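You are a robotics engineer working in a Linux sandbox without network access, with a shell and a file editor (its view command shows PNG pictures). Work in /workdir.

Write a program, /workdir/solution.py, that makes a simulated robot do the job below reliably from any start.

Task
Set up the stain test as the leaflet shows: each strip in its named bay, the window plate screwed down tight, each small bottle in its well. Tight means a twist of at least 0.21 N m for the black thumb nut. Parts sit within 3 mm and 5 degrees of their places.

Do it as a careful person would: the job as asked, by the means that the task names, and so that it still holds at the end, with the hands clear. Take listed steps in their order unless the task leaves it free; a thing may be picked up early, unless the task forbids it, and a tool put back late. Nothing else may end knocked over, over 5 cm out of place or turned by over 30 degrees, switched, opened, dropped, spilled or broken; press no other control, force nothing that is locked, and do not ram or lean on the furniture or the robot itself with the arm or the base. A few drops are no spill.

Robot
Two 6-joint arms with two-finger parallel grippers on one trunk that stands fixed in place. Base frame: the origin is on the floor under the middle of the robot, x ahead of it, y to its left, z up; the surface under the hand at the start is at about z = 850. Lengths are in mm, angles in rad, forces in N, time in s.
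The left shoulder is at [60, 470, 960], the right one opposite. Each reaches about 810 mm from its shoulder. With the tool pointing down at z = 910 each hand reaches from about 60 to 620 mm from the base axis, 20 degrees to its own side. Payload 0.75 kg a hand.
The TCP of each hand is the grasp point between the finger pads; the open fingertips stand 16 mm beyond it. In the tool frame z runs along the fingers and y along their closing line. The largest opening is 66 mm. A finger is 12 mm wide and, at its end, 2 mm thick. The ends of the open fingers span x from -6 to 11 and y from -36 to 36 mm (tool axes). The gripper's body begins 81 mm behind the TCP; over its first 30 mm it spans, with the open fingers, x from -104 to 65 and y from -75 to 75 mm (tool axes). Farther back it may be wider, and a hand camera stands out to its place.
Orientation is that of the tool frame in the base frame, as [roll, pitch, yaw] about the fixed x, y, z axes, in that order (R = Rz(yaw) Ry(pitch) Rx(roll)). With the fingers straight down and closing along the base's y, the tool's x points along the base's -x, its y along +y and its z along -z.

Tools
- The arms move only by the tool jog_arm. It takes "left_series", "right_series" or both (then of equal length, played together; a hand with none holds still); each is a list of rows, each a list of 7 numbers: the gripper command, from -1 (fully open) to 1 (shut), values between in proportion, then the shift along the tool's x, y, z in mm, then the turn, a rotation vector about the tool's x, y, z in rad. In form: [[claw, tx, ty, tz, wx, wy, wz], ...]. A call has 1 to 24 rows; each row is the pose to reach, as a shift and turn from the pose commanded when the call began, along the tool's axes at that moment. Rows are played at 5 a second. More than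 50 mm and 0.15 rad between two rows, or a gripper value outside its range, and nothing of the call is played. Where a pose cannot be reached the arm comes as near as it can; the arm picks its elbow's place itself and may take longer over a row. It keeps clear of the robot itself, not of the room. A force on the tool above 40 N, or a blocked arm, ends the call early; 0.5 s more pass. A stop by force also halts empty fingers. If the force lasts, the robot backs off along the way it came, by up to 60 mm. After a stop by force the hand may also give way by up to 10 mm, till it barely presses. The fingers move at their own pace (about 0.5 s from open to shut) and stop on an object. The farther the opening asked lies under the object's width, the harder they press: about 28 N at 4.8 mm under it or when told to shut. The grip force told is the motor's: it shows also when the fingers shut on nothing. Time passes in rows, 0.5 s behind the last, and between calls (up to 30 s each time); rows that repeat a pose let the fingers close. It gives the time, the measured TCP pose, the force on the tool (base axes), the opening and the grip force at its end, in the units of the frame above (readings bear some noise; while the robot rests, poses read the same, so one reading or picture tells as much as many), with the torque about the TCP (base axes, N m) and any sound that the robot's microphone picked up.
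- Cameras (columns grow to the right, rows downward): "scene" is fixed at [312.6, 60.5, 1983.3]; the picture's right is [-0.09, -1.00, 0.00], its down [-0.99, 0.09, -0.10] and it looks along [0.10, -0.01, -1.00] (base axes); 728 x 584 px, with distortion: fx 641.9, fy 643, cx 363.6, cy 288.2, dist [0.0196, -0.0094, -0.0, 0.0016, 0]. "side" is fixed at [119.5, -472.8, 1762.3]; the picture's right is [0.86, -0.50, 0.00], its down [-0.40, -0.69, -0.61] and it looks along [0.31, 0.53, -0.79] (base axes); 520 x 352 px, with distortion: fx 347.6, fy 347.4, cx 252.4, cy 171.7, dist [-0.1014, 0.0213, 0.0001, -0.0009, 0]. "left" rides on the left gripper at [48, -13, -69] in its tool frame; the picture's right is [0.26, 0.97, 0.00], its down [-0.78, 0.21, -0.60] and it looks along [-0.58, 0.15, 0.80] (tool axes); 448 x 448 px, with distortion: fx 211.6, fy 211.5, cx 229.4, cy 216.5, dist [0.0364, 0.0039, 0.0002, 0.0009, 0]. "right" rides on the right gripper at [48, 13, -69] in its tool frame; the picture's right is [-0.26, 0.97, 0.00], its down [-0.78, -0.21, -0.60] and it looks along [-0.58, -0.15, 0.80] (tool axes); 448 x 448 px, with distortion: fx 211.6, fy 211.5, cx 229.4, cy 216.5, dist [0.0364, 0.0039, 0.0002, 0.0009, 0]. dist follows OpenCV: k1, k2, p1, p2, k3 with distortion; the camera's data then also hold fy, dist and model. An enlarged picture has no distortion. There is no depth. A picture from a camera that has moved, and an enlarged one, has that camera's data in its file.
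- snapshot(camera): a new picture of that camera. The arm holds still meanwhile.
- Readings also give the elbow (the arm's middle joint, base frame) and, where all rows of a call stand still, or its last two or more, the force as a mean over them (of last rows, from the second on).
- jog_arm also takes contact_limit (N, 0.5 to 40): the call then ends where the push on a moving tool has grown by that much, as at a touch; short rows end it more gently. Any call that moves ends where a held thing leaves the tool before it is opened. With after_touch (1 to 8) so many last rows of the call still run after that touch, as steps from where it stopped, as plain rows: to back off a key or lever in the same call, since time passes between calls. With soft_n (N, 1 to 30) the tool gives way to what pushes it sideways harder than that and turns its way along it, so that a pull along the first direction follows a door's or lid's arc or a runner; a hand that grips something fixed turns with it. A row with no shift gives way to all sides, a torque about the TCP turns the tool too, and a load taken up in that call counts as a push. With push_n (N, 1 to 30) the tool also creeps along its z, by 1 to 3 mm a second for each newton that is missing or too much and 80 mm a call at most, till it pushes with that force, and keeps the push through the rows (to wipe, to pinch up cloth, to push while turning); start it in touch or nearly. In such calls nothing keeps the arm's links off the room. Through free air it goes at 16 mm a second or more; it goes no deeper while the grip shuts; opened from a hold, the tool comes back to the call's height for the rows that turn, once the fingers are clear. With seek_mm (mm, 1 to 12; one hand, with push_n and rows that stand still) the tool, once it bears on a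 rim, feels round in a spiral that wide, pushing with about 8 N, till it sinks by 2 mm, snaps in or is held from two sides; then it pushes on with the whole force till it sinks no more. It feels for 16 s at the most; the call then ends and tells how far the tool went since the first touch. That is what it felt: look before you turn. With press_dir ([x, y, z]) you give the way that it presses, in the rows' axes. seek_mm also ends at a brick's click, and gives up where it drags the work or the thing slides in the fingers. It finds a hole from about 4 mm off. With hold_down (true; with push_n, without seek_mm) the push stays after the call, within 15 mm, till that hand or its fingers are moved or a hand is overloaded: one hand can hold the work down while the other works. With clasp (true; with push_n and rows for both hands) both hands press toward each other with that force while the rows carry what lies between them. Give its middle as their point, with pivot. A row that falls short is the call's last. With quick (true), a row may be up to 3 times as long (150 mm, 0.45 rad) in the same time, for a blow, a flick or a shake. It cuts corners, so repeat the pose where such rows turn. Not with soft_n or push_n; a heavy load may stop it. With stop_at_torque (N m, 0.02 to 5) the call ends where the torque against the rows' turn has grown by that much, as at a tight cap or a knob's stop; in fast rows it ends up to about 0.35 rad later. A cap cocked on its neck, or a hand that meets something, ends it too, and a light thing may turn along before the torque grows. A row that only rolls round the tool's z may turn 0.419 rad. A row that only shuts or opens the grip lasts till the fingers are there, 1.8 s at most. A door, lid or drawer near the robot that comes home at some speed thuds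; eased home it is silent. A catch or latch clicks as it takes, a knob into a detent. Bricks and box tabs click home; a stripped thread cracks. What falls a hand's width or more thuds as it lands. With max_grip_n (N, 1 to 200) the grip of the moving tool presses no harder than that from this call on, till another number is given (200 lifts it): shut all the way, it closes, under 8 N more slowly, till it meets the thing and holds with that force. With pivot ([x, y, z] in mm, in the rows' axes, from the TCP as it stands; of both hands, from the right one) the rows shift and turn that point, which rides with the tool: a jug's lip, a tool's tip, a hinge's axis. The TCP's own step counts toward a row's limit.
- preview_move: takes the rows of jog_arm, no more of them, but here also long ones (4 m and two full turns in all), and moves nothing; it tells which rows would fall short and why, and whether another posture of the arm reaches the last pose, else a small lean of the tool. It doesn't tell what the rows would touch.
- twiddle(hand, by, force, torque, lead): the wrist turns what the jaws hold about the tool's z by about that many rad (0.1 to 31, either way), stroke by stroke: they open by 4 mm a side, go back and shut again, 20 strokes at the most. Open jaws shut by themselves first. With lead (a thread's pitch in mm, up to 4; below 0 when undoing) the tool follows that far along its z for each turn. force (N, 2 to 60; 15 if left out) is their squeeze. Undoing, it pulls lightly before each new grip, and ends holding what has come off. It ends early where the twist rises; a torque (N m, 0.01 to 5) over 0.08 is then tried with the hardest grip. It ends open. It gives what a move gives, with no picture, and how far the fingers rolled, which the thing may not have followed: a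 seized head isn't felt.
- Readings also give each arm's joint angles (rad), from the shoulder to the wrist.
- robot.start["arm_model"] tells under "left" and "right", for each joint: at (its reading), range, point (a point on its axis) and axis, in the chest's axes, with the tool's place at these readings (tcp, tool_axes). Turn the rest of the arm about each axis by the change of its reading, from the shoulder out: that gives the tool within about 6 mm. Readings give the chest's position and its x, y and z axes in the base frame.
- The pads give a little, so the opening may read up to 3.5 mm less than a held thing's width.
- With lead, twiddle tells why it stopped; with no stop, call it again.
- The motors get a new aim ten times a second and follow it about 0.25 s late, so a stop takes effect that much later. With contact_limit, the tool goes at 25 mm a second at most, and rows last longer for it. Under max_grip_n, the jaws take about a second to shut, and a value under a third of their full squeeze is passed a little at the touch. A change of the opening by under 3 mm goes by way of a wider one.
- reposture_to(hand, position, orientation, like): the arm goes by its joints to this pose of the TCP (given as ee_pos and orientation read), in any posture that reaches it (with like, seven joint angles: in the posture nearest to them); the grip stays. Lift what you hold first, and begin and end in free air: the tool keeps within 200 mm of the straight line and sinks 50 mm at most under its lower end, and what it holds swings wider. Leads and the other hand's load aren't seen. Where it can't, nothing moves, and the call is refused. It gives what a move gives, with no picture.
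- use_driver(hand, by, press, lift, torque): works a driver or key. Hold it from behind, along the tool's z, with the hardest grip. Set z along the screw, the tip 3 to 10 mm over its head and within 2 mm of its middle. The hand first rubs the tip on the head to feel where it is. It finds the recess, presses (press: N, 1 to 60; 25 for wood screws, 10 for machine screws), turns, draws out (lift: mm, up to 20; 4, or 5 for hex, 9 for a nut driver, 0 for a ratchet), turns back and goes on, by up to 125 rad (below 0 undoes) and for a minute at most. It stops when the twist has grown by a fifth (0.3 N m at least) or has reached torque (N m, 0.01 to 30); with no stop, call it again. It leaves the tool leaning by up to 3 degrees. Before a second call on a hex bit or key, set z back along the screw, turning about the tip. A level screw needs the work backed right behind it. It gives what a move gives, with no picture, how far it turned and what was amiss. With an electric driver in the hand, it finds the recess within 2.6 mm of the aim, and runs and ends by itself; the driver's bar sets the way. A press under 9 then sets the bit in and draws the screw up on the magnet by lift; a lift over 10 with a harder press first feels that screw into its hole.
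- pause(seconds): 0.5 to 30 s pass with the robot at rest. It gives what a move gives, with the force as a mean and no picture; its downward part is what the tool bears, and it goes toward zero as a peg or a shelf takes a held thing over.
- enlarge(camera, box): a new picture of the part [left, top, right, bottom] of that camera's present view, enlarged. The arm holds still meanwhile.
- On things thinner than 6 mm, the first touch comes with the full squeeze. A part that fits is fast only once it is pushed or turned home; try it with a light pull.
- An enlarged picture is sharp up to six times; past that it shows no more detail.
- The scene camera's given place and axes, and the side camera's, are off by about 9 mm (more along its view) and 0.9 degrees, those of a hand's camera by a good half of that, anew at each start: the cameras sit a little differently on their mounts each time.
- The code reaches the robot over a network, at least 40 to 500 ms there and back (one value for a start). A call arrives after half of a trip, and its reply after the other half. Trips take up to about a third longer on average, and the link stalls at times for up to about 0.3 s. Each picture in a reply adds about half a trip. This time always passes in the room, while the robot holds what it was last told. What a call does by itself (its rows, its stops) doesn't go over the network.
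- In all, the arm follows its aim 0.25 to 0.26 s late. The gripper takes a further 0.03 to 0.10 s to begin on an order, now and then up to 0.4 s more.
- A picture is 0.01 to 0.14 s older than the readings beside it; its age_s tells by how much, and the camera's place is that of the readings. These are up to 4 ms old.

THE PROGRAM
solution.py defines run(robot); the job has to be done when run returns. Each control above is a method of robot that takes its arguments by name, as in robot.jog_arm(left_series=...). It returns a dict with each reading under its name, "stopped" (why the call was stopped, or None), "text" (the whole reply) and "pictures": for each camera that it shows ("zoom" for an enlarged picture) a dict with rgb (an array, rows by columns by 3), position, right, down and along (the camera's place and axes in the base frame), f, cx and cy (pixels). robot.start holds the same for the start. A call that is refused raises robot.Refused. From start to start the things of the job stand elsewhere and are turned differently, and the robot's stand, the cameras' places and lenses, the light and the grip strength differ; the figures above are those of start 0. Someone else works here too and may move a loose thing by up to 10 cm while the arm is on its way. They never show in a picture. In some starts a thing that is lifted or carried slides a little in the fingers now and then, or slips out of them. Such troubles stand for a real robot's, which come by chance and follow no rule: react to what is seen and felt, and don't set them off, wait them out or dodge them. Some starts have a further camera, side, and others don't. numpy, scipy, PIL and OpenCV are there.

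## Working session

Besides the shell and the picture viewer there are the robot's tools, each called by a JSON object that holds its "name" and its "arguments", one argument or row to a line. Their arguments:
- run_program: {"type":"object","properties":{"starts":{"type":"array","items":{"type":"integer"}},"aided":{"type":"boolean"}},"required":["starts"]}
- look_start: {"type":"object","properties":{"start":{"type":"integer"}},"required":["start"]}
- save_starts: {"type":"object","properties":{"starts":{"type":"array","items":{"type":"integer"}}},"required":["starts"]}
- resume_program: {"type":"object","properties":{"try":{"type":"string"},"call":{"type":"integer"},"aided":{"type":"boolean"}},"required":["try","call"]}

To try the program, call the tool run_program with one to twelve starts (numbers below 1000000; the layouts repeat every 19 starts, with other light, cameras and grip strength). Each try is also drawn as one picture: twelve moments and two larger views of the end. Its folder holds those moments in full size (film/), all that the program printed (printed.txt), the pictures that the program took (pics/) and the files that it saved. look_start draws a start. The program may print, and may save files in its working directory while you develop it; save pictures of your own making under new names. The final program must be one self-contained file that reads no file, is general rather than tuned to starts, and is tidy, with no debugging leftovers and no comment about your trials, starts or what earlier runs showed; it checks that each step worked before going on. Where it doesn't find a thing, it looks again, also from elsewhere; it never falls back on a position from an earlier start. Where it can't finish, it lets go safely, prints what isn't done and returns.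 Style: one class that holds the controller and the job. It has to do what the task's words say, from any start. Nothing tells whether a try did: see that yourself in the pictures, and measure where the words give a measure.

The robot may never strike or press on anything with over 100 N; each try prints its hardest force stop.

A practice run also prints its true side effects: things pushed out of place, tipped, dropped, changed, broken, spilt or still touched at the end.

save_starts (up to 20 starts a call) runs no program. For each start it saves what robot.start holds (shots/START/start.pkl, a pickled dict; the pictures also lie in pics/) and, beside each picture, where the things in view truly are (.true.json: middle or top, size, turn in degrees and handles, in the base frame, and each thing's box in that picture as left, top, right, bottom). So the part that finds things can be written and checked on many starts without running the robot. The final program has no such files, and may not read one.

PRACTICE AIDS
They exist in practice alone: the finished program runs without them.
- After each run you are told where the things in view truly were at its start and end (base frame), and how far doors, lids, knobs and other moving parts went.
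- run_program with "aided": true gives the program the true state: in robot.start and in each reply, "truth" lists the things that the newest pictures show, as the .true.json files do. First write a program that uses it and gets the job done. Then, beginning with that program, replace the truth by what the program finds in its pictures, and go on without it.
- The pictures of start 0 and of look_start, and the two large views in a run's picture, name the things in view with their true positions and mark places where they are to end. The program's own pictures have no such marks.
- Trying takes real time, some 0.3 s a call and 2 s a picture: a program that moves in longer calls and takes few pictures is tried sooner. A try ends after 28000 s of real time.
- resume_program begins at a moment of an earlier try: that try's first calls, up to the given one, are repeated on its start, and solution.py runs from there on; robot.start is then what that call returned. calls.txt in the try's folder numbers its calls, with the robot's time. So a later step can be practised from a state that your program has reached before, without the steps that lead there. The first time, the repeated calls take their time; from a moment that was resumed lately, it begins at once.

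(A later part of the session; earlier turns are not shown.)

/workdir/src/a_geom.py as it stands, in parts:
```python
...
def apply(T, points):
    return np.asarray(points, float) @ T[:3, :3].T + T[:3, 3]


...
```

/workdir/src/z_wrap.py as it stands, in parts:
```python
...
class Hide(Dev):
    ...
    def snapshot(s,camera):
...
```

{"name": "run_program", "arguments": {
  "starts": [1024,1025,1026,1027,1028,1029,1030,1031,1032,1033,1034,1035]
}}

```text
start 1024: the program ran to its end; ended at 1301 s after 810 calls; force stops 0; side effects: none; picture: runs/047_start1024/film.png
truly, at the start (base frame, mm): plastic test strip middle [681.0, 258.0, 862.0], turned -107.0 degrees; pine test strip middle [626.0, 386.0, 862.0], turned 95.0 degrees; composite test strip middle [415.0, 332.0, 862.0], turned 92.0 degrees; window plate middle [340.0, 20.0, 868.0], turned -96.0 degrees; small ketchup bottle middle [519.0, -471.0, 920.0], turned -172.0 degrees; small mustard bottle middle [453.0, -357.0, 920.0], turned 32.0 degrees; black thumb nut middle [394.0, -194.0, 859.0], turned 54.0 degrees; black thumb nut middle [533.0, -332.0, 859.0], turned -69.0 degrees; plate rest middle [340.0, 20.0, 857.0], turned -96.0 degrees; stain test plank middle [510.0, -10.0, 894.0], turned -90.0 degrees; stain test leaflet middle [697.0, -56.0, 983.0], turned -91.0 degrees
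truly, at the end (base frame, mm): plastic test strip middle [509.0, 65.0, 903.0], turned -90.0 degrees; pine test strip middle [509.0, -10.0, 903.0], turned 90.0 degrees; composite test strip middle [509.0, -85.0, 903.0], turned -90.0 degrees; window plate middle [508.0, -11.0, 920.0], turned -90.0 degrees; small ketchup bottle middle [528.0, 174.0, 961.0], turned -97.0 degrees; small mustard bottle middle [528.0, -196.0, 961.0], turned 46.0 degrees; black thumb nut middle [508.0, -136.0, 933.0], turned -70.0 degrees; black thumb nut middle [508.0, 114.0, 933.0], turned -29.0 degrees; plate rest middle [338.0, 20.0, 857.0], turned -97.0 degrees
Trying again: the window plate has slipped out of the fingers.
The thumb nuts are tight, at 0.59 and 0.51 N m.
The stain test is set up.

start 1025: the program ran to its end; ended at 1415 s after 791 calls; force stops 0; side effects: none; picture: runs/047_start1025/film.png
truly, at the start (base frame, mm): plastic test strip middle [481.0, 343.0, 862.0], turned 77.0 degrees; pine test strip middle [489.0, 455.0, 862.0], turned -135.0 degrees; composite test strip middle [352.0, 370.0, 862.0], turned -106.0 degrees; window plate middle [333.0, 76.0, 868.0], turned -88.0 degrees; small ketchup bottle middle [430.0, -300.0, 920.0], turned 127.0 degrees; small mustard bottle middle [392.0, -430.0, 920.0], turned -163.0 degrees; black thumb nut middle [355.0, -186.0, 859.0], turned 24.0 degrees; black thumb nut middle [676.0, -195.0, 859.0], turned 104.0 degrees; plate rest middle [333.0, 76.0, 857.0], turned -88.0 degrees; stain test plank middle [510.0, 40.0, 894.0], turned -90.0 degrees; stain test leaflet middle [717.0, 61.0, 983.0], turned -93.0 degrees
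truly, at the end (base frame, mm): plastic test strip middle [509.0, 111.0, 903.0], turned 89.0 degrees; pine test strip middle [508.0, 36.0, 903.0], turned 89.0 degrees; composite test strip middle [506.0, -39.0, 903.0], turned 89.0 degrees; window plate middle [508.0, 36.0, 920.0], turned -91.0 degrees; small ketchup bottle middle [531.0, 220.0, 961.0], turned -175.0 degrees; small mustard bottle middle [524.0, -150.0, 961.0], turned -150.0 degrees; black thumb nut middle [505.0, -89.0, 933.0], turned -23.0 degrees; black thumb nut middle [509.0, 161.0, 933.0], turned 106.0 degrees; plate rest middle [333.0, 76.0, 857.0], turned -88.0 degrees
Trying again: the fingers did not close on the thumb nut.
The thumb nuts are tight, at 0.52 and 0.49 N m.
The stain test is set up.

start 1026: the program ran to its end; ended at 1482 s after 743 calls; force stops 0; side effects: none; picture: runs/047_start1026/film.png
truly, at the start (base frame, mm): plastic test strip middle [580.0, 422.0, 862.0], turned -124.0 degrees; pine test strip middle [407.0, 451.0, 862.0], turned -84.0 degrees; composite test strip middle [389.0, 341.0, 862.0], turned 129.0 degrees; window plate middle [342.0, 65.0, 868.0], turned -83.0 degrees; small ketchup bottle middle [468.0, -279.0, 920.0], turned -46.0 degrees; small mustard bottle middle [354.0, -303.0, 920.0], turned -33.0 degrees; black thumb nut middle [388.0, -165.0, 859.0], turned 173.0 degrees; black thumb nut middle [632.0, -309.0, 859.0], turned -60.0 degrees; plate rest middle [342.0, 65.0, 857.0], turned -83.0 degrees; stain test plank middle [510.0, 40.0, 894.0], turned -90.0 degrees; stain test leaflet middle [711.0, 94.0, 983.0], turned -92.0 degrees
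truly, at the end (base frame, mm): plastic test strip middle [510.0, 116.0, 903.0], turned -90.0 degrees; pine test strip middle [510.0, 41.0, 903.0], turned 90.0 degrees; composite test strip middle [510.0, -34.0, 903.0], turned -90.0 degrees; window plate middle [510.0, 41.0, 920.0], turned -90.0 degrees; small ketchup bottle middle [528.0, 226.0, 961.0], turned 15.0 degrees; small mustard bottle middle [530.0, -145.0, 961.0], turned -32.0 degrees; black thumb nut middle [511.0, -84.0, 933.0], turned 162.0 degrees; black thumb nut middle [509.0, 166.0, 933.0], turned -40.0 degrees; plate rest middle [343.0, 66.0, 857.0], turned -83.0 degrees
The thumb nuts are tight, at 0.45 and 0.46 N m.
The stain test is set up.

start 1027: the program ran to its end; ended at 1273 s after 781 calls; force stops 1, the hardest at 40 N; side effects: none; picture: runs/047_start1027/film.png
truly, at the start (base frame, mm): plastic test strip middle [591.0, 269.0, 862.0], turned 103.0 degrees; pine test strip middle [382.0, 322.0, 862.0], turned 23.0 degrees; composite test strip middle [356.0, 190.0, 862.0], turned 138.0 degrees; window plate middle [366.0, -35.0, 868.0], turned -84.0 degrees; small ketchup bottle middle [437.0, -326.0, 920.0], turned 19.0 degrees; small mustard bottle middle [559.0, -532.0, 920.0], turned 138.0 degrees; black thumb nut middle [371.0, -226.0, 859.0], turned -166.0 degrees; black thumb nut middle [452.0, -429.0, 859.0], turned 100.0 degrees; plate rest middle [366.0, -35.0, 857.0], turned -84.0 degrees; stain test plank middle [510.0, -60.0, 894.0], turned -90.0 degrees; stain test leaflet middle [714.0, -75.0, 983.0], turned -87.0 degrees
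truly, at the end (base frame, mm): plastic test strip middle [509.0, 18.0, 903.0], turned 90.0 degrees; pine test strip middle [510.0, -58.0, 903.0], turned -90.0 degrees; composite test strip middle [510.0, -132.0, 903.0], turned 90.0 degrees; window plate middle [509.0, -58.0, 920.0], turned -89.0 degrees; small ketchup bottle middle [529.0, 128.0, 961.0], turned 95.0 degrees; small mustard bottle middle [529.0, -242.0, 961.0], turned 168.0 degrees; black thumb nut middle [510.0, -182.0, 933.0], turned 158.0 degrees; black thumb nut middle [509.0, 68.0, 933.0], turned 6.0 degrees
Trying again: the right arm was stopped: stopped in row 11 (right hand): the force on the tool passed its limit at 40 N (the readings are from after the stop); the commanded pose is now the measured one.
The thumb nuts are tight, at 0.48 and 0.49 N m.
The stain test is set up.

start 1028: the program ran to its end; ended at 1392 s after 821 calls; force stops 0; side effects: none; picture: runs/047_start1028/film.png
truly, at the start (base frame, mm): plastic test strip middle [627.0, 327.0, 862.0], turned -40.0 degrees; pine test strip middle [503.0, 278.0, 862.0], turned -13.0 degrees; composite test strip middle [354.0, 318.0, 862.0], turned 20.0 degrees; window plate middle [372.0, -89.0, 868.0], turned -92.0 degrees; small ketchup bottle middle [627.0, -380.0, 920.0], turned -147.0 degrees; small mustard bottle middle [542.0, -344.0, 920.0], turned -22.0 degrees; black thumb nut middle [432.0, -482.0, 859.0], turned -115.0 degrees; black thumb nut middle [525.0, -424.0, 859.0], turned 159.0 degrees; plate rest middle [372.0, -89.0, 857.0], turned -92.0 degrees; stain test plank middle [510.0, -60.0, 894.0], turned -90.0 degrees
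truly, at the end (base frame, mm): plastic test strip middle [510.0, 13.0, 903.0], turned -90.0 degrees; pine test strip middle [510.0, -61.0, 903.0], turned -90.0 degrees; composite test strip middle [509.0, -135.0, 903.0], turned -90.0 degrees; window plate middle [509.0, -62.0, 920.0], turned -90.0 degrees; small ketchup bottle middle [530.0, 125.0, 961.0], turned -74.0 degrees; small mustard bottle middle [527.0, -247.0, 961.0], turned -8.0 degrees; black thumb nut middle [510.0, 64.0, 933.0], turned -122.0 degrees; black thumb nut middle [508.0, -186.0, 933.0], turned 162.0 degrees; plate rest middle [373.0, -89.0, 857.0], turned -92.0 degrees
Trying again: the pine strip has slipped out of the fingers.
The thumb nuts are tight, at 0.18 and 0.34 N m.
The stain test is set up.

start 1029: the program ran to its end; ended at 1510 s after 733 calls; force stops 0; side effects: none; picture: runs/047_start1029/film.png
truly, at the start (base frame, mm): plastic test strip middle [514.0, 343.0, 862.0], turned -136.0 degrees; pine test strip middle [375.0, 372.0, 862.0], turned -85.0 degrees; composite test strip middle [332.0, 256.0, 862.0], turned 8.0 degrees; window plate middle [355.0, 25.0, 868.0], turned -95.0 degrees; small ketchup bottle middle [398.0, -330.0, 920.0], turned -179.0 degrees; small mustard bottle middle [402.0, -418.0, 920.0], turned 85.0 degrees; black thumb nut middle [323.0, -316.0, 859.0], turned -103.0 degrees; black thumb nut middle [535.0, -265.0, 859.0], turned -50.0 degrees; plate rest middle [355.0, 25.0, 857.0], turned -95.0 degrees; stain test plank middle [510.0, 40.0, 894.0], turned -90.0 degrees; stain test leaflet middle [709.0, 122.0, 983.0], turned -89.0 degrees
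truly, at the end (base frame, mm): plastic test strip middle [508.0, 115.0, 903.0], turned -89.0 degrees; pine test strip middle [509.0, 40.0, 903.0], turned 91.0 degrees; composite test strip middle [510.0, -35.0, 903.0], turned -89.0 degrees; window plate middle [509.0, 40.0, 920.0], turned -90.0 degrees; small ketchup bottle middle [527.0, 225.0, 961.0], turned -97.0 degrees; small mustard bottle middle [530.0, -145.0, 961.0], turned 100.0 degrees; black thumb nut middle [508.0, 165.0, 933.0], turned 127.0 degrees; black thumb nut middle [510.0, -85.0, 933.0], turned -104.0 degrees
The thumb nuts are tight, at 0.55 and 0.44 N m.
The stain test is set up.

start 1030: the program ran to its end; ended at 1661 s after 834 calls; force stops 0; side effects: none; picture: runs/047_start1030/film.png
truly, at the start (base frame, mm): plastic test strip middle [595.0, 280.0, 862.0], turned 165.0 degrees; pine test strip middle [486.0, 255.0, 862.0], turned -116.0 degrees; composite test strip middle [319.0, 263.0, 862.0], turned -138.0 degrees; window plate middle [311.0, 5.0, 868.0], turned -82.0 degrees; small ketchup bottle middle [398.0, -323.0, 920.0], turned -173.0 degrees; small mustard bottle middle [535.0, -491.0, 920.0], turned -139.0 degrees; black thumb nut middle [319.0, -309.0, 859.0], turned -124.0 degrees; black thumb nut middle [293.0, -459.0, 859.0], turned 134.0 degrees; plate rest middle [311.0, 5.0, 857.0], turned -82.0 degrees; stain test plank middle [460.0, -60.0, 894.0], turned -90.0 degrees; stain test leaflet middle [665.0, -111.0, 983.0], turned -94.0 degrees
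truly, at the end (base frame, mm): plastic test strip middle [456.0, 15.0, 903.0], turned 91.0 degrees; pine test strip middle [458.0, -60.0, 903.0], turned 91.0 degrees; composite test strip middle [460.0, -135.0, 903.0], turned 91.0 degrees; window plate middle [458.0, -60.0, 920.0], turned -89.0 degrees; small ketchup bottle middle [473.0, 126.0, 961.0], turned -114.0 degrees; small mustard bottle middle [481.0, -245.0, 961.0], turned -107.0 degrees; black thumb nut middle [461.0, -185.0, 933.0], turned 62.0 degrees; black thumb nut middle [455.0, 65.0, 933.0], turned -112.0 degrees; plate rest middle [311.0, 4.0, 857.0], turned -82.0 degrees
The thumb nuts are tight, at 0.34 and 0.45 N m.
The stain test is set up.

start 1031: the program ran to its end; ended at 1184 s after 694 calls; force stops 0; side effects: none; picture: runs/047_start1031/film.png
truly, at the start (base frame, mm): plastic test strip middle [515.0, 270.0, 862.0], turned 121.0 degrees; pine test strip middle [388.0, 274.0, 862.0], turned 14.0 degrees; composite test strip middle [665.0, 281.0, 862.0], turned -50.0 degrees; window plate middle [294.0, -126.0, 868.0], turned -84.0 degrees; small ketchup bottle middle [352.0, -428.0, 920.0], turned 116.0 degrees; small mustard bottle middle [505.0, -372.0, 920.0], turned -67.0 degrees; black thumb nut middle [627.0, -490.0, 859.0], turned -94.0 degrees; black thumb nut middle [282.0, -382.0, 859.0], turned -9.0 degrees; plate rest middle [294.0, -126.0, 857.0], turned -84.0 degrees; stain test plank middle [460.0, -60.0, 894.0], turned -90.0 degrees; stain test leaflet middle [657.0, -39.0, 983.0], turned -93.0 degrees
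truly, at the end (base frame, mm): plastic test strip middle [454.0, 17.0, 903.0], turned 91.0 degrees; pine test strip middle [456.0, -58.0, 903.0], turned -89.0 degrees; composite test strip middle [457.0, -133.0, 903.0], turned 91.0 degrees; window plate middle [455.0, -58.0, 920.0], turned -89.0 degrees; small ketchup bottle middle [471.0, 128.0, 961.0], turned 178.0 degrees; small mustard bottle middle [479.0, -244.0, 961.0], turned -50.0 degrees; black thumb nut middle [453.0, 67.0, 933.0], turned -163.0 degrees; black thumb nut middle [459.0, -183.0, 933.0], turned -89.0 degrees; plate rest middle [294.0, -126.0, 857.0], turned -84.0 degrees
The thumb nuts are tight, at 0.54 and 0.49 N m.
The stain test is set up.

start 1032: the program ran to its end; ended at 1411 s after 766 calls; force stops 0; side effects: none; picture: runs/047_start1032/film.png
truly, at the start (base frame, mm): plastic test strip middle [591.0, 345.0, 862.0], turned -48.0 degrees; pine test strip middle [397.0, 354.0, 862.0], turned -55.0 degrees; composite test strip middle [335.0, 209.0, 862.0], turned 11.0 degrees; window plate middle [300.0, -127.0, 868.0], turned -85.0 degrees; small ketchup bottle middle [458.0, -433.0, 920.0], turned 2.0 degrees; small mustard bottle middle [338.0, -553.0, 920.0], turned 128.0 degrees; black thumb nut middle [316.0, -478.0, 859.0], turned 33.0 degrees; black thumb nut middle [547.0, -385.0, 859.0], turned -53.0 degrees; plate rest middle [300.0, -127.0, 857.0], turned -85.0 degrees; stain test plank middle [460.0, -60.0, 894.0], turned -90.0 degrees; stain test leaflet middle [668.0, -105.0, 983.0], turned -93.0 degrees
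truly, at the end (base frame, mm): plastic test strip middle [452.0, 14.0, 903.0], turned -89.0 degrees; pine test strip middle [454.0, -60.0, 903.0], turned 91.0 degrees; composite test strip middle [456.0, -136.0, 903.0], turned -89.0 degrees; window plate middle [454.0, -60.0, 920.0], turned -89.0 degrees; small ketchup bottle middle [469.0, 125.0, 961.0], turned 78.0 degrees; small mustard bottle middle [477.0, -245.0, 961.0], turned 175.0 degrees; black thumb nut middle [451.0, 64.0, 933.0], turned 110.0 degrees; black thumb nut middle [456.0, -186.0, 933.0], turned -43.0 degrees; plate rest middle [301.0, -127.0, 857.0], turned -86.0 degrees
Trying again: the composite strip is not where it was.
The thumb nuts are tight, at 0.41 and 0.56 N m.
The stain test is set up.

start 1033: the program ran to its end; ended at 1517 s after 775 calls; force stops 0; side effects: none; picture: runs/047_start1033/film.png
truly, at the start (base frame, mm): plastic test strip middle [430.0, 440.0, 862.0], turned -40.0 degrees; pine test strip middle [365.0, 304.0, 862.0], turned -12.0 degrees; composite test strip middle [636.0, 418.0, 862.0], turned -34.0 degrees; window plate middle [354.0, 19.0, 868.0], turned -84.0 degrees; small ketchup bottle middle [571.0, -250.0, 920.0], turned -161.0 degrees; small mustard bottle middle [504.0, -402.0, 920.0], turned 26.0 degrees; black thumb nut middle [396.0, -165.0, 859.0], turned -139.0 degrees; black thumb nut middle [435.0, -309.0, 859.0], turned 5.0 degrees; plate rest middle [354.0, 19.0, 857.0], turned -84.0 degrees; stain test plank middle [510.0, 40.0, 894.0], turned -90.0 degrees; stain test leaflet middle [709.0, 57.0, 983.0], turned -94.0 degrees
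truly, at the end (base frame, mm): plastic test strip middle [508.0, 116.0, 903.0], turned -90.0 degrees; pine test strip middle [508.0, 40.0, 903.0], turned 90.0 degrees; composite test strip middle [509.0, -34.0, 903.0], turned 90.0 degrees; window plate middle [509.0, 40.0, 920.0], turned -90.0 degrees; small ketchup bottle middle [529.0, 225.0, 961.0], turned -101.0 degrees; small mustard bottle middle [528.0, -144.0, 961.0], turned 41.0 degrees; black thumb nut middle [508.0, -85.0, 933.0], turned -171.0 degrees; black thumb nut middle [508.0, 165.0, 933.0], turned 72.0 degrees
Trying again: the thumb nut is not where it was.
The thumb nuts are tight, at 0.43 and 0.60 N m.
The stain test is set up.

start 1034: the program ran to its end; ended at 1153 s after 727 calls; force stops 0; side effects: none; picture: runs/047_start1034/film.png
truly, at the start (base frame, mm): plastic test strip middle [498.0, 303.0, 862.0], turned -157.0 degrees; pine test strip middle [338.0, 350.0, 862.0], turned -12.0 degrees; composite test strip middle [289.0, 212.0, 862.0], turned 83.0 degrees; window plate middle [304.0, 20.0, 868.0], turned -92.0 degrees; small ketchup bottle middle [478.0, -285.0, 920.0], turned -122.0 degrees; small mustard bottle middle [379.0, -322.0, 920.0], turned 166.0 degrees; black thumb nut middle [331.0, -184.0, 859.0], turned 139.0 degrees; black thumb nut middle [390.0, -415.0, 859.0], turned 140.0 degrees; plate rest middle [304.0, 20.0, 857.0], turned -92.0 degrees; stain test plank middle [460.0, -10.0, 894.0], turned -90.0 degrees; stain test leaflet middle [670.0, 16.0, 983.0], turned -90.0 degrees
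truly, at the end (base frame, mm): plastic test strip middle [460.0, 65.0, 903.0], turned -90.0 degrees; pine test strip middle [459.0, -10.0, 903.0], turned -90.0 degrees; composite test strip middle [460.0, -84.0, 903.0], turned -90.0 degrees; window plate middle [460.0, -9.0, 920.0], turned -90.0 degrees; small ketchup bottle middle [480.0, 176.0, 961.0], turned -32.0 degrees; small mustard bottle middle [478.0, -195.0, 961.0], turned 166.0 degrees; black thumb nut middle [459.0, -135.0, 933.0], turned 122.0 degrees; black thumb nut middle [460.0, 115.0, 933.0], turned -69.0 degrees; plate rest middle [304.0, 20.0, 857.0], turned -92.0 degrees
The thumb nuts are tight, at 0.37 and 0.51 N m.
The stain test is set up.

start 1035: the program ran to its end; ended at 1447 s after 1018 calls; force stops 0; side effects: none; picture: runs/047_start1035/film.png
truly, at the start (base frame, mm): plastic test strip middle [640.0, 206.0, 862.0], turned -87.0 degrees; pine test strip middle [492.0, 272.0, 862.0], turned -39.0 degrees; composite test strip middle [405.0, 95.0, 862.0], turned 72.0 degrees; window plate middle [408.0, -125.0, 868.0], turned -85.0 degrees; small ketchup bottle middle [521.0, -390.0, 920.0], turned 111.0 degrees; small mustard bottle middle [602.0, -495.0, 920.0], turned 79.0 degrees; black thumb nut middle [588.0, -427.0, 859.0], turned 65.0 degrees; black thumb nut middle [385.0, -349.0, 859.0], turned -175.0 degrees; plate rest middle [408.0, -125.0, 857.0], turned -85.0 degrees; stain test plank middle [560.0, -110.0, 894.0], turned -90.0 degrees
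truly, at the end (base frame, mm): plastic test strip middle [556.0, -32.0, 903.0], turned 90.0 degrees; pine test strip middle [556.0, -106.0, 903.0], turned 90.0 degrees; composite test strip middle [556.0, -181.0, 903.0], turned -90.0 degrees; window plate middle [555.0, -107.0, 920.0], turned -90.0 degrees; small ketchup bottle middle [575.0, 80.0, 961.0], turned 171.0 degrees; small mustard bottle middle [577.0, -291.0, 961.0], turned 94.0 degrees; black thumb nut middle [556.0, -231.0, 933.0], turned -151.0 degrees; black thumb nut middle [555.0, 19.0, 933.0], turned -97.0 degrees
Trying again: the thumb nut is not where it was.
The thumb nuts are tight, at 0.46 and 0.52 N m.
The stain test is set up.
```

```bash
cd /workdir; cp -r src src_047; cmp solution.py runs/047_start1028/solution.py && echo same
ls runs/047_start1028 runs/047_start1028/film; cat src/z_wrap.py | sed -n 1,90p; cat mk.sh
```

```text
same
runs/047_start1028:
calls.txt
film
film.png
pics
printed.txt
solution.py

runs/047_start1028/film:
00_0s.png
01_67s.png
02_139s.png
03_199s.png
04_358s.png
05_464s.png
06_574s.png
07_742s.png
08_1019s.png
09_1193s.png
10_1347s.png
11_1392s.png

# ======== development only
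import pickle,time,sys
np.set_printoptions(precision=1,suppress=True,linewidth=200)
def fmt(t): return np.r_[t[:3],t[3:]/DEG]
_fit=fit; LAST=[None]; SHARES=[]
def fit(views,bodies,others,centre,cov,tries=3):
    r=_fit(views,bodies,others,centre,cov,tries); LAST[0]=(r,views[0],[(s,r.D@p) for s,p in bodies],others,views[0].pose.copy()); SHARES.append('%.2f'%r.share); return r
class Dev(StainTest):
    n=0; truth={}; depth=0; cap=3000; alltruth=[]
    def say(s,*a): print('#%d t%.0f'%(s.n,s.reading['time']),' '*s.depth,*a)
    def call(s,name,**k):
        s.n+=1; held=[(a,a.load) for a in s.arms if a.load]
        if s.n>s.cap or s.reading['time']>1.9*s.cap: raise SystemExit('call cap')
        try: r=super().call(name,**k)
        except Setback:
            for a,t in held:
                if not a.load: s.fell=s.tool(a)@a.in_hand; s.say('FELL',t.name,s.fell[:3,3]-np.r_[s.plank.pose[:2,3],850])
            raise
        if name=='snapshot' and k['camera']=='scene': s.alltruth=r.get('truth',[])
        for t in r.get('truth',[]): s.truth[t['name']+('%d'%(t['centre'][2]>900)+'LR'[int(t['centre'][1]<s.plank.pose[1,3])] if 'nut' in t['name'] and s.plank.pose is not None else '')]=t
        x=[l for l in r['text'].split('\n') if not l.startswith(('left_','right_','chest','time','taken','truth','stops so far')) and 'joints allow' not in l and 'of its own' not in l]
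        if x: s.say('   |',' | '.join(x)[:250])
        return r
    def true(s,t):
        w=t.name.split(); w=w[0] if w[-1] in('strip','bottle') else 'window' if w[-1]=='plate' else w[-1]
        c=[x for k,x in s.truth.items() if w in k]
        if not c or 'stain test plank' not in s.truth: return ''
        if s.pose_of(t) is None: return ''
        p=s.pose_of(t); x=min(c,key=lambda x:norm(np.array(x['centre'])-p[:3,3])); P=s.truth['stain test plank']
        return 'TRUE %s y%d t%d'%((np.array(x['centre'])-[*P['centre'][:2],850]).astype(int).tolist(),x['yaw'],x['tilt'])
    def snap(s,tag,k=1.3):
        r,v,B,O,pose=LAST[0]; keep=v.pose; v.pose=pose
        im=cv2.resize(v.rgb[...,::-1],None,fx=k,fy=k,interpolation=cv2.INTER_CUBIC); t0=time.process_time()
        e=outline_samples(v,B,O,250)
        if len(e.points):
            o,m,_,_=find_edges(v,e,np.eye(4),4)
            for p,oo,mm in zip(project(v,e.points)[0],o,m):
                cv2.circle(im,tuple(int(x) for x in np.round(((p+.5)*k-.5)*16)),18,(0,255,0) if abs(oo)<1.3 and mm>2 else (0,0,255),-1,cv2.LINE_AA,4)
        v.pose=keep; cv2.imwrite('d%03d_%s.jpg'%(s.n,tag.split()[0]),im)
    def res(s): r=LAST[0][0]; return '%s sh%.2f n%d'%(fmt(r.twist),r.share,r.count)
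    def observe(s,arm,view,thing,cov):
        ok=super().observe(arm,view,thing,cov); s.say('see',thing.name[:7],s.res(),'' if ok else 'FAIL'); s.snap(thing.name); return ok
    def see_fingers(s,arm):
        super().see_fingers(arm); s.say('FINGERS',fmt(gap(arm.given_mount,arm.mount)),s.res())
    def see_load(s,arm,view):
        ok=super().see_load(arm,view); s.say('load',s.res(),'' if ok else 'FAIL'); s.snap('load'); return ok
    def search(s,view,thing,others):
        p=super().search(view,thing,others)
        if p is None or thing.pose is None or norm((p-thing.pose)[:3,3])>3: s.say('search',thing.name[:7],None if p is None else (p[:3,3],round(yaw_of(p)/DEG),round(tilt_of(p)/DEG)),'sh%.2f'%LAST[0][0].share)
        return p
    def best_pose(s,thing,guesses,views):
        t0=time.process_time(); sc,p=super().best_pose(thing,guesses,views); *views,view=views; marks=view.marks
        s.say('INSPECT',view.camera,thing.name,len(guesses),len(views),'sc%.2f ->'%sc,None if p is None else (apply(p,thing.centre)-np.r_[s.plank.pose[:2,3],850],round(yaw_of(p)/DEG),round(tilt_of(p)/DEG)),'%.1fs'%(time.process_time()-t0))
        slim=lambda v: v and Record(**{**vars(v),'smooth':None,'tint':None,'marks':None})
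        pickle.dump(dict(poses=[t.pose for t in s.loose],mounted=[t.mounted for t in s.loose],plank=s.plank.pose,rest=s.rest.pose,bench=s.bench[0][1],bare=s.bare.astype(np.float16),before=slim(s.orderly_sight),earlier=getattr(thing,'orderly_pose',None),scene=slim(view),views=[slim(v) for v in views],marks=marks.astype(np.float16),idx=[t is thing for t in s.loose].index(True),truth=s.alltruth,at=apply(guesses[0],thing.centre),result=p,last=s.lastpose,fell=getattr(s,'fell',None)),open('case%04d.pkl'%s.n,'wb'))
        return sc,p
    def track_down(s,thing,view):
        s.say('TRACK',thing.name); s.dump('track'); s.lastpose=thing.pose
        try: super().track_down(thing,view)
        finally: s.say('TRACKED',thing.name,thing.mounted,s.true(thing) if thing.pose is not None else None)
    def plan(s,thing,ends):
        t0=time.process_time(); c=super().plan(thing,ends)
        s.say('PLAN',thing.name,c and '%s n%d c%.1f lean %.0f off %.0f to %s'%(c.arm.hand+' WIN'*bool(abs(c.grasp[0,1])>.9 and thing is s.plate),c.count,c.total,(180-tilt_of(c.grasp)/DEG)*np.sign(c.grasp[0,2]),apply(c.grasp,[4.8,0,9])[0],c.target[:3,3]),'%.1fs'%(time.process_time()-t0))
        return c
    def settle(s,arm,T,**k):
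        n=s.n; super().settle(arm,T,**k); s.say('settle',s.n-n,fmt(gap(s.tool(arm),T)),'bias',(arm.bias*1000).round().astype(int))
    def swing(s,arm,ps):
        try: super().swing(arm,ps)
        finally: s.say('swing',arm.hand,len(ps),'miss',(1000*(ps[-1]-s.joints(arm.hand))).round().astype(int))
    def nip(s,arm,nut,poses):
        n=s.n; s.log=[]; r=super().nip(arm,nut,poses); s.say('NIP',r,'lean %.0f'%(180-tilt_of(poses[0])/DEG),' '.join(s.log)); return r
    def line(s,arm,*p,**k):
        r=super().line(arm,*p,**k)
        if k.get('free')==False:
            x='%.2f/%.1f'%(s.reading[arm.hand+'_moment'][2],s.opening(arm)); s.log=getattr(s,'log',[])+[x]
            if 'stop_at_torque' in k: s.say('stroke',r,x,fmt(gap(s.tool(arm),p[-1]))[[0,1,2,5]])
        return r
    def screw(s,nut,t):
        try: super().screw(nut,t)
        finally: s.say('SCREW','%.2f'%nut.turns,nut.tight,s.true(nut))
    def plan_strokes(s,nut):
        p=super().plan_strokes(nut); s.say('PLAN strokes',p.arm.hand,'lean %.0f arc %.0f'%(180-tilt_of(p.grasp)/DEG,(p.first-p.last)/DEG)); return p
    def grip(s,arm,o):
        super().grip(arm,o); s.say('grip',o,s.opening(arm),s.reading[arm.hand+'_grasp_force'])
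    def misfit(s,t,pose):
        m=super().misfit(t,pose); s.say('MISFIT',t.name[:7],'%.1f %.1f'%m,s.true(t)); return m
    def judge_seat(s,t,views):
        SHARES.clear()
        try: return super().judge_seat(t,views)
cat src/[a-h]*.py src/z_wrap.py e.py > solution.py; python -m py_compile solution.py
```

```bash
cd /workdir; grep -h "NIP" runs/03[59]_start*/log.txt runs/04[3-5]_start*/log.txt | cut -c1-210 | head -90
```

```text
#575 t941  NIP True lean 0 0.35/29.1 0.54/29.8
#619 t1011  NIP True lean 20 0.65/29.5
#635 t1034  NIP True lean 0 0.63/29.7
#687 t1358  NIP True lean 0 0.40/29.9 0.41/29.9
#714 t1422  NIP True lean 25 0.62/29.8
#730 t1453  NIP True lean 0 0.54/29.6
#644 t1187  NIP True lean 25 0.29/29.7 0.48/29.7 0.47/29.7 0.56/30.0
#667 t1243  NIP False lean 0 0.29/29.5 0.35/29.5 0.38/29.5 0.36/29.5
#695 t1293  NIP True lean 25 0.52/30.2
#717 t1329  NIP True lean 0 0.37/29.9 0.38/29.9 0.51/29.9
#557 t942  NIP True lean 0 0.33/30.3 0.42/30.3
#593 t1007  NIP True lean 25 0.42/29.7 0.88/29.8
#610 t1032  NIP True lean 0 0.58/30.5
#513 t936  NIP True lean 0 0.34/29.9 0.46/29.9
#537 t986  NIP True lean 15 0.46/29.8 0.73/29.7
#553 t1010  NIP True lean 0 0.66/30.1
#527 t948  NIP True lean 20 0.32/29.5 0.36/29.5 0.38/29.5 0.40/29.5 0.49/29.5
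#550 t993  NIP True lean 0 0.26/29.6 0.39/29.6 0.40/29.6 0.42/29.6
#565 t1017  NIP True lean 15 0.65/29.5
#538 t1112  NIP True lean 20 0.50/30.0
#564 t1168  NIP True lean 0 0.35/29.6 0.32/29.6 0.47/29.6
#579 t1196  NIP True lean 20 0.71/30.0
#547 t976  NIP True lean 0 0.31/29.5 0.44/29.5
#584 t1042  NIP True lean 20 0.62/30.1
#600 t1068  NIP True lean 0 0.57/29.5
#514 t971  NIP False lean 0 0.28/30.7 0.30/30.7 0.22/30.7 0.14/30.3 -0.07/29.7 0.21/29.7 0.32/29.4 0.31/29.4
#538 t1012  NIP True lean 0 0.29/29.5 0.53/29.5
#564 t1068  NIP True lean 0 0.27/29.3 0.35/29.3 0.30/29.3 0.37/29.3 0.38/29.3 0.39/29.6 0.60/29.6
#580 t1094  NIP True lean 0 0.56/29.7
#739 t1228  NIP True lean 10 0.37/29.5 0.44/29.5 0.51/29.5
#769 t1286  NIP True lean 45 0.67/29.9
#784 t1310  NIP True lean 5 0.54/29.4
#699 t1117  NIP True lean 25 0.28/29.6 0.32/29.6 0.32/29.6 0.49/29.6 0.51/29.6
#733 t1172  NIP True lean 0 0.52/29.6
#747 t1194  NIP True lean 25 0.65/29.3
#698 t1414  NIP True lean 15 0.28/29.9 0.35/29.9 0.40/30.0 0.49/30.0
#722 t1470  NIP True lean 15 0.61/29.5
#742 t1508  NIP True lean 15 0.49/29.5
#518 t889  NIP True lean 0 0.34/29.6 0.41/29.6
#543 t937  NIP True lean 10 0.36/29.5 0.44/29.5 0.49/29.5
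#560 t961  NIP True lean 0 0.44/29.8
#591 t1000  NIP True lean 0 0.21/29.6 0.47/29.6
#621 t1052  NIP True lean 20 0.41/30.2 0.36/30.9
#639 t1079  NIP True lean 0 0.53/29.7
#600 t1092  NIP True lean 20 0.38/29.4 0.42/29.4 0.50/29.4
#625 t1143  NIP True lean 0 0.30/30.8 0.39/30.8 0.40/30.8 0.42/30.8
#643 t1172  NIP True lean 25 0.62/29.7
#527 t945  NIP True lean 0 0.32/29.5 0.42/29.5
#548 t988  NIP True lean 0 0.59/29.9
#564 t1013  NIP True lean 0 0.51/29.7
#551 t1006  NIP True lean 0 0.33/29.7 0.40/29.7 0.47/29.7
#575 t1057  NIP True lean 15 0.27/29.4 0.75/29.4
#590 t1081  NIP True lean 0 0.55/29.5
#688 t1128  NIP True lean 20 0.45/29.7 0.54/29.7
#717 t1183  NIP True lean 15 0.30/29.5 0.38/29.5 0.38/29.5 0.45/29.5 0.43/29.5 0.45/29.5 0.50/29.5
#736 t1212  NIP True lean 15 0.66/29.5
#481 t837  NIP True lean 0 0.25/30.7 0.24/30.7 0.08/30.1 0.28/29.7 0.29/29.2 0.36/29.7 0.41/29.7
#508 t888  NIP True lean 15 0.46/29.6 0.83/29.8
#526 t915  NIP True lean 0 0.54/29.7
```

```bash
cd /workdir; python3 - <<'E'
L=[l.split() for l in open('runs/047_start1028/calls.txt')]
prev=0; out=[]
for n,t,_,c in L:
    t=float(t)
    if 640<=int(n)<=760: out.append('%s:%s%.1f'%(n,c[0],t-prev))
    prev=t
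print(' '.join(out)); print(L[640],L[760])
E
echo; for d in runs/035_start* runs/039_start* runs/043_start*; do echo $(basename $d) $(grep -h " grip 0 " $d/log.txt | awk '{print $NF}' | sort -n | awk '{a[NR]=$1} END{print a[int(NR/2)]}') $(grep -h NIP $d/log.txt | grep -oE '[0-9]\.[0-9]+/' | tr -d / | sort -n | tail -1); done; sed -n 90,140p src/z_wrap.py | cut -c1-200
```

```text
640:j1.3 641:j1.3 642:j1.2 643:j1.2 644:j1.1 645:j1.3 646:j1.1 647:j1.5 648:r1.0 649:j4.9 650:r1.0 651:j5.4 652:s0.2 653:j2.3 654:j1.2 655:j1.5 656:s0.2 657:j1.3 658:j1.1 659:j1.1 660:j1.1 661:j1.3 662:j7.2 663:j1.3 664:j4.8 665:j1.7 666:j1.3 667:j3.7 668:j1.1 669:j1.2 670:j1.1 671:j1.3 672:j1.1 673:j1.5 674:r0.9 675:j5.2 676:r1.0 677:j4.9 678:s0.2 679:j2.1 680:j1.1 681:j1.2 682:j1.3 683:s0.2 684:j1.3 685:j1.4 686:j1.1 687:j1.1 688:j1.1 689:j1.1 690:j2.3 691:j1.4 692:j2.7 693:j1.9 694:j1.3 695:j1.1 696:j1.4 697:j1.1 698:j1.5 699:r0.9 700:j4.9 701:r1.0 702:j5.4 703:s0.2 704:j2.1 705:j1.1 706:j1.1 707:j1.3 708:s0.2 709:j1.3 710:j1.1 711:j1.4 712:j1.1 713:j1.3 714:j1.2 715:j1.2 716:j1.1 717:j1.4 718:j1.1 719:j1.5 720:r0.9 721:j5.2 722:s0.2 723:r2.4 724:j4.8 725:j2.1 726:s0.2 727:j1.9 728:s0.1 729:j2.0 730:s0.2 731:j1.3 732:j1.1 733:j1.3 734:j1.1 735:j1.7 736:s0.2 737:r1.7 738:j5.1 739:j2.7 740:s0.2 741:j2.3 742:j1.1 743:s0.2 744:j1.7 745:j1.9 746:j1.1 747:j1.3 748:j1.1 749:j1.5 750:j1.8 751:r0.9 752:j4.0 753:s0.2 754:r1.6 755:j4.5 756:s0.2 757:j1.9 758:j1.1 759:j1.1 760:s0.2
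['641', '1113.1', 's', 'jog_arm'] ['761', '1311.2', 's', 'jog_arm']

035_start209 33.0 0.65
035_start210 25.9 0.62
035_start211 23.0 0.56
035_start212 33.0 0.88
035_start213 28.9 0.73
035_start214 26.0 0.65
035_start215 22.9 0.71
035_start216 24.0 0.62
035_start217 33.0 0.60
035_start218 33.0 0.67
035_start219 33.0 0.65
035_start225 26.9 0.61
039_start1001 33.0 0.49
039_start1003 28.1 0.53
039_start1007 26.9 0.62
043_start144 24.0 0.59
043_start300
043_start301
043_start302 32.6
043_start303 32.8
043_start304 32.0
043_start305
043_start306 31.6
043_start307
043_start316 32.9 0.75
043_start320 33.1 0.66
043_start335 33.0 0.83
        try: return super().judge_seat(t,views)
        finally: s.say('SEAT',len(views),t.name,t.mounted,s.res(),' '.join(SHARES),s.true(t)); s.snap('seat')
    def plan_drag(s,t,way):
        p=super().plan_drag(t,way); s.say('DRAG',t.name,len(way),way[-1],'%s lean %.0f'%(p[0].hand,180-tilt_of(p[1])/DEG),'goal',t.pose[:3,3]+way[-1]-np.r_[s.plank.pose[:2,3],850]); return p
    def move_neighbour(s,t,e): s.say('NEIGHBOUR',t.name); super().move_neighbour(t,e)
    def tighten(s):
        s.dump('tighten'); super().tighten()
    def recover(s):
        e=sys.exc_info()[1]
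        if e is not None and not isinstance(e,Setback):
            import traceback; print('BUG Traceback',traceback.format_exc())
        super().recover()
    def survey(s):
        super().survey(); s.dump('survey')
    def dump(s,tag):
        pickle.dump({k:v for k,v in s.__dict__.items() if k not in('robot','reading','orderly_sight',)},open('s%03d.pkl'%s.n,'wb')); s.say('STATE',tag)
    @classmethod
    def resumed(c,robot,path):
        s=c.__new__(c); s.__dict__.update(pickle.load(open(path,'rb'))); s.robot,s.reading=robot,robot.start; return s
def run(robot):
    import contextlib,traceback
    with open('log.txt','w',buffering=1) as f, contextlib.redirect_stdout(f):
        err=''
        try: experiment(robot)
        except BaseException: err=traceback.format_exc(); print(err)
    print('\n'.join(err.split('\n')[-5:])[-300:])
class Butter(Dev):
    """Practice only: lets each thing fall once on its way, to try the recovery."""
    cap=900
    def do_job(s):
        s.rng=np.random.default_rng(int(abs(s.reading['left_ee_pos'][0]*10)+abs(s.reading['right_ee_pos'][1]*1000))); s.todo=list(s.loose); s.armed=False
        s.screwed_down=True; s.given_up=[]; n=Counter()
        while steps:=[p for p in s.steps_left() if n[p[0]]<5]:
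            try: steps[0][1]()
            except Setback as e:
                print('Trying again:',e); n[steps[0][0]]+=1
                if n[steps[0][0]]==5: print('Giving up:',steps[0][0])
                with suppress(Setback): s.recover()
        s.withdraw(); print('LEFT',[w for w,_ in s.steps_left()])
    def hover(s,arm,target):
        s.armed=any(arm.load is t for t in s.todo) and s.rng.random()<0.8
        try: super().hover(arm,target)
        finally: s.armed=False
    def send(s,arm,aims,hold=1,**k):
        if s.armed and arm.load and len(aims)>3:
            t=arm.load; s.armed=False; s.todo=[x for x in s.todo if x is not t]
            super().send(arm,aims[:int(s.rng.uniform(0.15,0.98)*len(aims))+1],hold=0)
            s.fell=s.pose_of(t); s.say('DROP',t.name,s.fell[:3,3]-np.r_[s.plank.pose[:2,3],850],round(tilt_of(s.pose_of(t))/DEG)); fell=s.fell
            s.robot.jog_arm(**{arm.hand+'_series':[[-1,0,0,0,0,0,0]]*2}); s.n+=1
            g=arm.grip; arm.grip=-1; arm.load=None; s.rise(arm,70); arm.load=t; arm.grip=g
            try: s.send(arm,[],hold=4)
```

```bash
cd /workdir; python3 - <<'E'
L=[l.split() for l in open('runs/047_start1027/calls.txt')]
print([ (l[0],l[1]) for i,l in enumerate(L) if l[3]=='pause'])
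E
ls runs/047_start1027/film; grep -h "was stopped" runs/039_start1007/log.txt | cut -c1-200; grep -n -B12 -A3 "was stopped" runs/039_start1007/log.txt | cut -c1-190 | head -40
```

```text
[('11', '34.7'), ('24', '55.6'), ('121', '188.5'), ('123', '189.9'), ('125', '191.4'), ('143', '212.7'), ('195', '283.9'), ('315', '443.7'), ('317', '445.2'), ('328', '463.4'), ('330', '464.9'), ('335', '468.8'), ('337', '470.2'), ('339', '471.6'), ('341', '473.0'), ('349', '487.1'), ('367', '508.1'), ('369', '509.6'), ('371', '511.0'), ('373', '512.4'), ('586', '956.5'), ('754', '1237.7'), ('756', '1239.2')]
00_0s.png
01_69s.png
02_136s.png
03_233s.png
04_375s.png
05_425s.png
06_526s.png
07_686s.png
08_947s.png
09_1106s.png
10_1215s.png
11_1273s.png
Trying again: the right arm was stopped: stopped in row 6 (right hand): the force on the tool passed its limit at 40 N (the readings are from after the stop); the commanded pose is now the measured on
110-#156 t255  see composi [-0.3 -0.2  0.3  0.  -0.1 -0.1] sh0.89 n81 
111-#157 t257  settle 1 [ 0.1 -1.1 -1.6 -0.2  0.3 -0.2] bias [ -1 -28   4   5 -10  -3]
112-#158 t258  grip 0 49.4 27.0
113-#161 t261  load [-0.1  0.6 -0.2 -0.1  0.  -0. ] sh0.88 n73 
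114-#161 t261  PLAN composite strip right n1 c4.1 lean 30 off 1 to [492.2 -50.5 890. ] 0.0s
115-#163 t268  swing right 3 miss [  2   6  -5 -12   0   4]
116-#164 t268  load [-0.2  0.  -0.1 -0.   0.2 -0.1] sh0.85 n64 
117-#165 t270  settle 1 [ 1.4 -0.4 -1.7 -0.6 -0.4 -0.5] bias [  1 -28 -12  -7   1   3]
118-#166 t270  see plank [ 1.   0.8  0.7 -0.1  0.7 -0.1] sh0.84 n134 
119-#166 t270  load [-0.7 -0.1 -0.   0.  -0.2 -0. ] sh0.76 n62 
120-#167 t272  settle 1 [-0.3 -0.3 -0.3 -0.2 -0.   0.1] bias [  1 -28 -11  -8   3   2]
121-#169 t276     | stopped in row 6 (right hand): the force on the tool passed its limit at 40 N (the readings are from after the stop); the commanded pose is now the measured one
122:Trying again: the right arm was stopped: stopped in row 6 (right hand): the force on the tool passed its limit at 40 N (the readings are from after the stop); the commanded pose is now t
123-#173 t282  PLAN composite strip right n1 c4.8 lean 30 off 2 to [492.3 -50.4 890. ] 0.0s
124-#175 t287  swing right 4 miss [ -1  16 -15   0   2  -1]
125-#176 t287  load [ 0.3  0.1  0.1 -0.  -2.1 -0. ] sh0.81 n61 
```

```bash
cd /workdir; cat > solution.py <<'E'
import numpy as np
from scipy.spatial.transform import Rotation
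def run(robot):
    r = robot.start
    hand = min(("left", "right"), key=lambda h: r[h + "_gripper_width"])
    R0 = Rotation.from_euler("xyz", r[hand + "_orientation"])
    print(hand, r[hand + "_ee_pos"], r[hand + "_orientation"], r[hand + "_grasp_force"])
    up = R0.inv().apply([0, 0, 1.0])
    def show(tag, r):
        s = robot.snapshot(camera=hand)
        p = np.array(r[hand + "_ee_pos"])
        nuts = sorted((t for t in s.get("truth", []) if "nut" in t["name"]), key=lambda t: np.linalg.norm(np.array(t["centre"]) - p))
        turn = np.degrees((Rotation.from_euler("xyz", r[hand + "_orientation"]) * R0.inv()).as_rotvec()[2])
        print(tag, "tool %.1f" % turn, "Mz", r[hand + "_moment"][2], "open", r[hand + "_gripper_width"], "nut", nuts and nuts[0]["yaw"])
    show("start", r)
    for i in range(22):
        row = [1, 0, 0, 0, *(-np.radians(3.1) * up)]
        r = robot.jog_arm(**{hand + "_series": [row, row]}, pivot=[4.8, 0, 8])
        show(i, r)
    for i in range(1):
        r = robot.jog_arm(**{hand + "_series": [[-0.4, 0, 0, 0, 0, 0, 0]] * 3})
        show("open", r)
    for i in range(4):
        row = [-0.4, 0, 0, 0, *(-np.radians(3.1) * up)]
        r = robot.jog_arm(**{hand + "_series": [row, row]}, pivot=[4.8, 0, 8])
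        show("free", r)
E
```

```text
(no output)
```

{"name": "resume_program", "arguments": {
  "try": "047_start1028",
  "call": 716,
  "aided": true
}}

```text
start 1028: the program ran to its end; ended at 1272 s after 55 calls; force stops 0; side effects: none; picture: runs/048_start1028/film.png
truly, at the start (base frame, mm): plastic test strip middle [627.0, 327.0, 862.0], turned -40.0 degrees; pine test strip middle [503.0, 278.0, 862.0], turned -13.0 degrees; composite test strip middle [354.0, 318.0, 862.0], turned 20.0 degrees; window plate middle [372.0, -89.0, 868.0], turned -92.0 degrees; small ketchup bottle middle [627.0, -380.0, 920.0], turned -147.0 degrees; small mustard bottle middle [542.0, -344.0, 920.0], turned -22.0 degrees; black thumb nut middle [432.0, -482.0, 859.0], turned -115.0 degrees; black thumb nut middle [525.0, -424.0, 859.0], turned 159.0 degrees; plate rest middle [372.0, -89.0, 857.0], turned -92.0 degrees; stain test plank middle [510.0, -60.0, 894.0], turned -90.0 degrees
truly, at the end (base frame, mm): plastic test strip middle [504.0, 8.0, 903.0], turned -93.0 degrees; pine test strip middle [501.0, -66.0, 903.0], turned -93.0 degrees; composite test strip middle [497.0, -141.0, 903.0], turned -93.0 degrees; window plate middle [500.0, -67.0, 920.0], turned -92.0 degrees; small ketchup bottle middle [627.0, -380.0, 920.0], turned -147.0 degrees; small mustard bottle middle [542.0, -344.0, 920.0], turned -22.0 degrees; black thumb nut middle [506.0, 58.0, 933.0], turned -118.0 degrees; black thumb nut middle [494.0, -191.0, 933.0], turned 160.0 degrees; stain test plank middle [500.0, -66.0, 894.0], turned -93.0 degrees; plate rest middle [373.0, -89.0, 857.0], turned -92.0 degrees; stain test leaflet middle [704.0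, 14.0, 983.0], turned -93.0 degrees
right [506.1, -180.0, 944.1] [-3.124, -0.002, -1.11] 20.0
start tool 0.0 Mz 0.27 open 30.8 nut 162.0
0 tool -3.3 Mz 0.25 open 31.0 nut 162.0
1 tool -6.7 Mz 0.22 open 31.0 nut 162.0
2 tool -10.0 Mz 0.16 open 31.0 nut 162.0
3 tool -13.0 Mz 0.15 open 31.0 nut 162.0
4 tool -16.3 Mz 0.08 open 30.5 nut 162.0
5 tool -19.5 Mz 0.05 open 30.2 nut 162.0
6 tool -21.9 Mz 0.22 open 30.0 nut 162.0
7 tool -24.5 Mz 0.42 open 29.8 nut 162.0
8 tool -27.1 Mz 0.48 open 29.9 nut 162.0
9 tool -30.5 Mz 0.36 open 30.0 nut 162.0
10 tool -33.4 Mz 0.35 open 30.7 nut 162.0
11 tool -36.8 Mz 0.29 open 31.0 nut 162.0
12 tool -39.9 Mz 0.32 open 31.1 nut 162.0
13 tool -43.6 Mz 0.15 open 30.3 nut 162.0
14 tool -46.6 Mz 0.11 open 30.4 nut 161.0
15 tool -49.5 Mz 0.14 open 29.9 nut 161.0
16 tool -52.7 Mz 0.14 open 29.5 nut 161.0
17 tool -55.3 Mz 0.26 open 29.3 nut 161.0
18 tool -58.5 Mz 0.32 open 29.3 nut 161.0
19 tool -61.8 Mz 0.22 open 29.2 nut 161.0
20 tool -65.7 Mz -0.05 open 27.7 nut 161.0
21 tool -68.8 Mz 0.01 open 0.0 nut 160.0
open tool -68.9 Mz 0.02 open 46.9 nut 160.0
free tool -71.4 Mz 0.01 open 46.9 nut 160.0
free tool -74.5 Mz -0.01 open 46.9 nut 160.0
free tool -77.8 Mz 0.07 open 46.9 nut 160.0
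free tool -80.7 Mz 0.04 open 46.9 nut 160.0
```

```bash
cd /workdir; . ./env.sh; cp runs/047_start1028/solution.py solution.py
python3 - <<'E'
L=[l.split() for l in open('runs/047_start1027/calls.txt')]
for a,b in ((170,200),(565,592)):
    prev=float(L[a-2][1]); out=[]
    for n,t,_,c in L[a-1:b]:
        out.append('%s:%s%.1f'%(n,c[0],float(t)-prev)); prev=float(t)
    print(' '.join(out))
E
ls runs/047_start1027/pics | wc -l; ls runs/047_start1027/pics | grep png | sed -n 40,75p | tr '\n' ' '; sed -n 26,40p src/h5_screw.py; grep -n "TIGHT" src/*.py | cut -c1-150
```

```text
170:j1.6 171:j1.0 172:j1.3 173:j1.1 174:j1.4 175:j1.3 176:r0.8 177:j4.9 178:s0.1 179:r2.1 180:j5.3 181:s0.1 182:j1.6 183:j1.0 184:s0.1 185:j1.8 186:s0.1 187:j1.2 188:j1.6 189:j1.0 190:j1.7 191:s0.1 192:r1.0 193:j3.7 194:s0.1 195:p1.3 196:s0.1 197:j1.6 198:j1.0 199:s0.2 200:j1.4
565:j5.4 566:j1.2 567:j4.7 568:j1.7 569:j1.2 570:j5.4 571:j1.3 572:j4.6 573:j1.7 574:j1.2 575:j5.5 576:j1.4 577:j4.7 578:j1.6 579:j1.2 580:j6.3 581:j1.2 582:j4.7 583:j1.6 584:j1.0 585:s0.2 586:p1.3 587:s0.1 588:j1.2 589:j1.2 590:j5.5 591:j1.0 592:j4.8
314
150_right.png 154_right.png 162_right.png 168_right.png 170_right.png 174_scene.png 175_scene.png 178_left.png 182_left.png 185_left.png 190_left.png 193_left.png 195_left.png 208_scene.png 211_right.png 214_right.png 216_right.png 222_right.png 225_right.png 227_right.png 230_right.png 237_right.png 243_right.png 247_scene.png 248_scene.png 251_right.png 255_right.png 257_right.png 265_right.png 268_right.png 271_right.png 275_right.png 277_right.png 288_right.png 295_right.png 298_scene.png     def nip(self, arm, nut, poses):
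        """Turns the held nut on in small steps. It is tight once the twist is reached or forces the jaws apart."""
        narrowest, friction = self.opening(arm), 0.06 + 0.25 * (np.pi - tilt_of(poses[0]))
        for T in poses:
            self.line(arm, T, step=30, free=False)
            nut.twist = self.reading[arm.hand + "_moment"][2] - friction
            narrowest = min(narrowest, self.opening(arm))
            if nut.twist > TIGHT or (nut.twist > TIGHT / 2 and self.opening(arm) > narrowest + 0.6):
                return True
        return False

    def screw(self, nut, turns):
        """Screws a nut down, stroke by stroke, till it has made so many turns in all or is tight."""
        for arm in self.arms:
            self.park(arm)
src/e_things.py:11:NUT_DROP, THREAD_PITCH, FLAT, NUT_OPENING, RUN_DOWN, TIGHT = 7.0, 1.25, 36 * DEG, 46.0, 5.2, 0.34
src/h5_screw.py:33:            if nut.twist > TIGHT or (nut.twist > TIGHT / 2 and self.opening(arm) > narrowest + 0.6):
```

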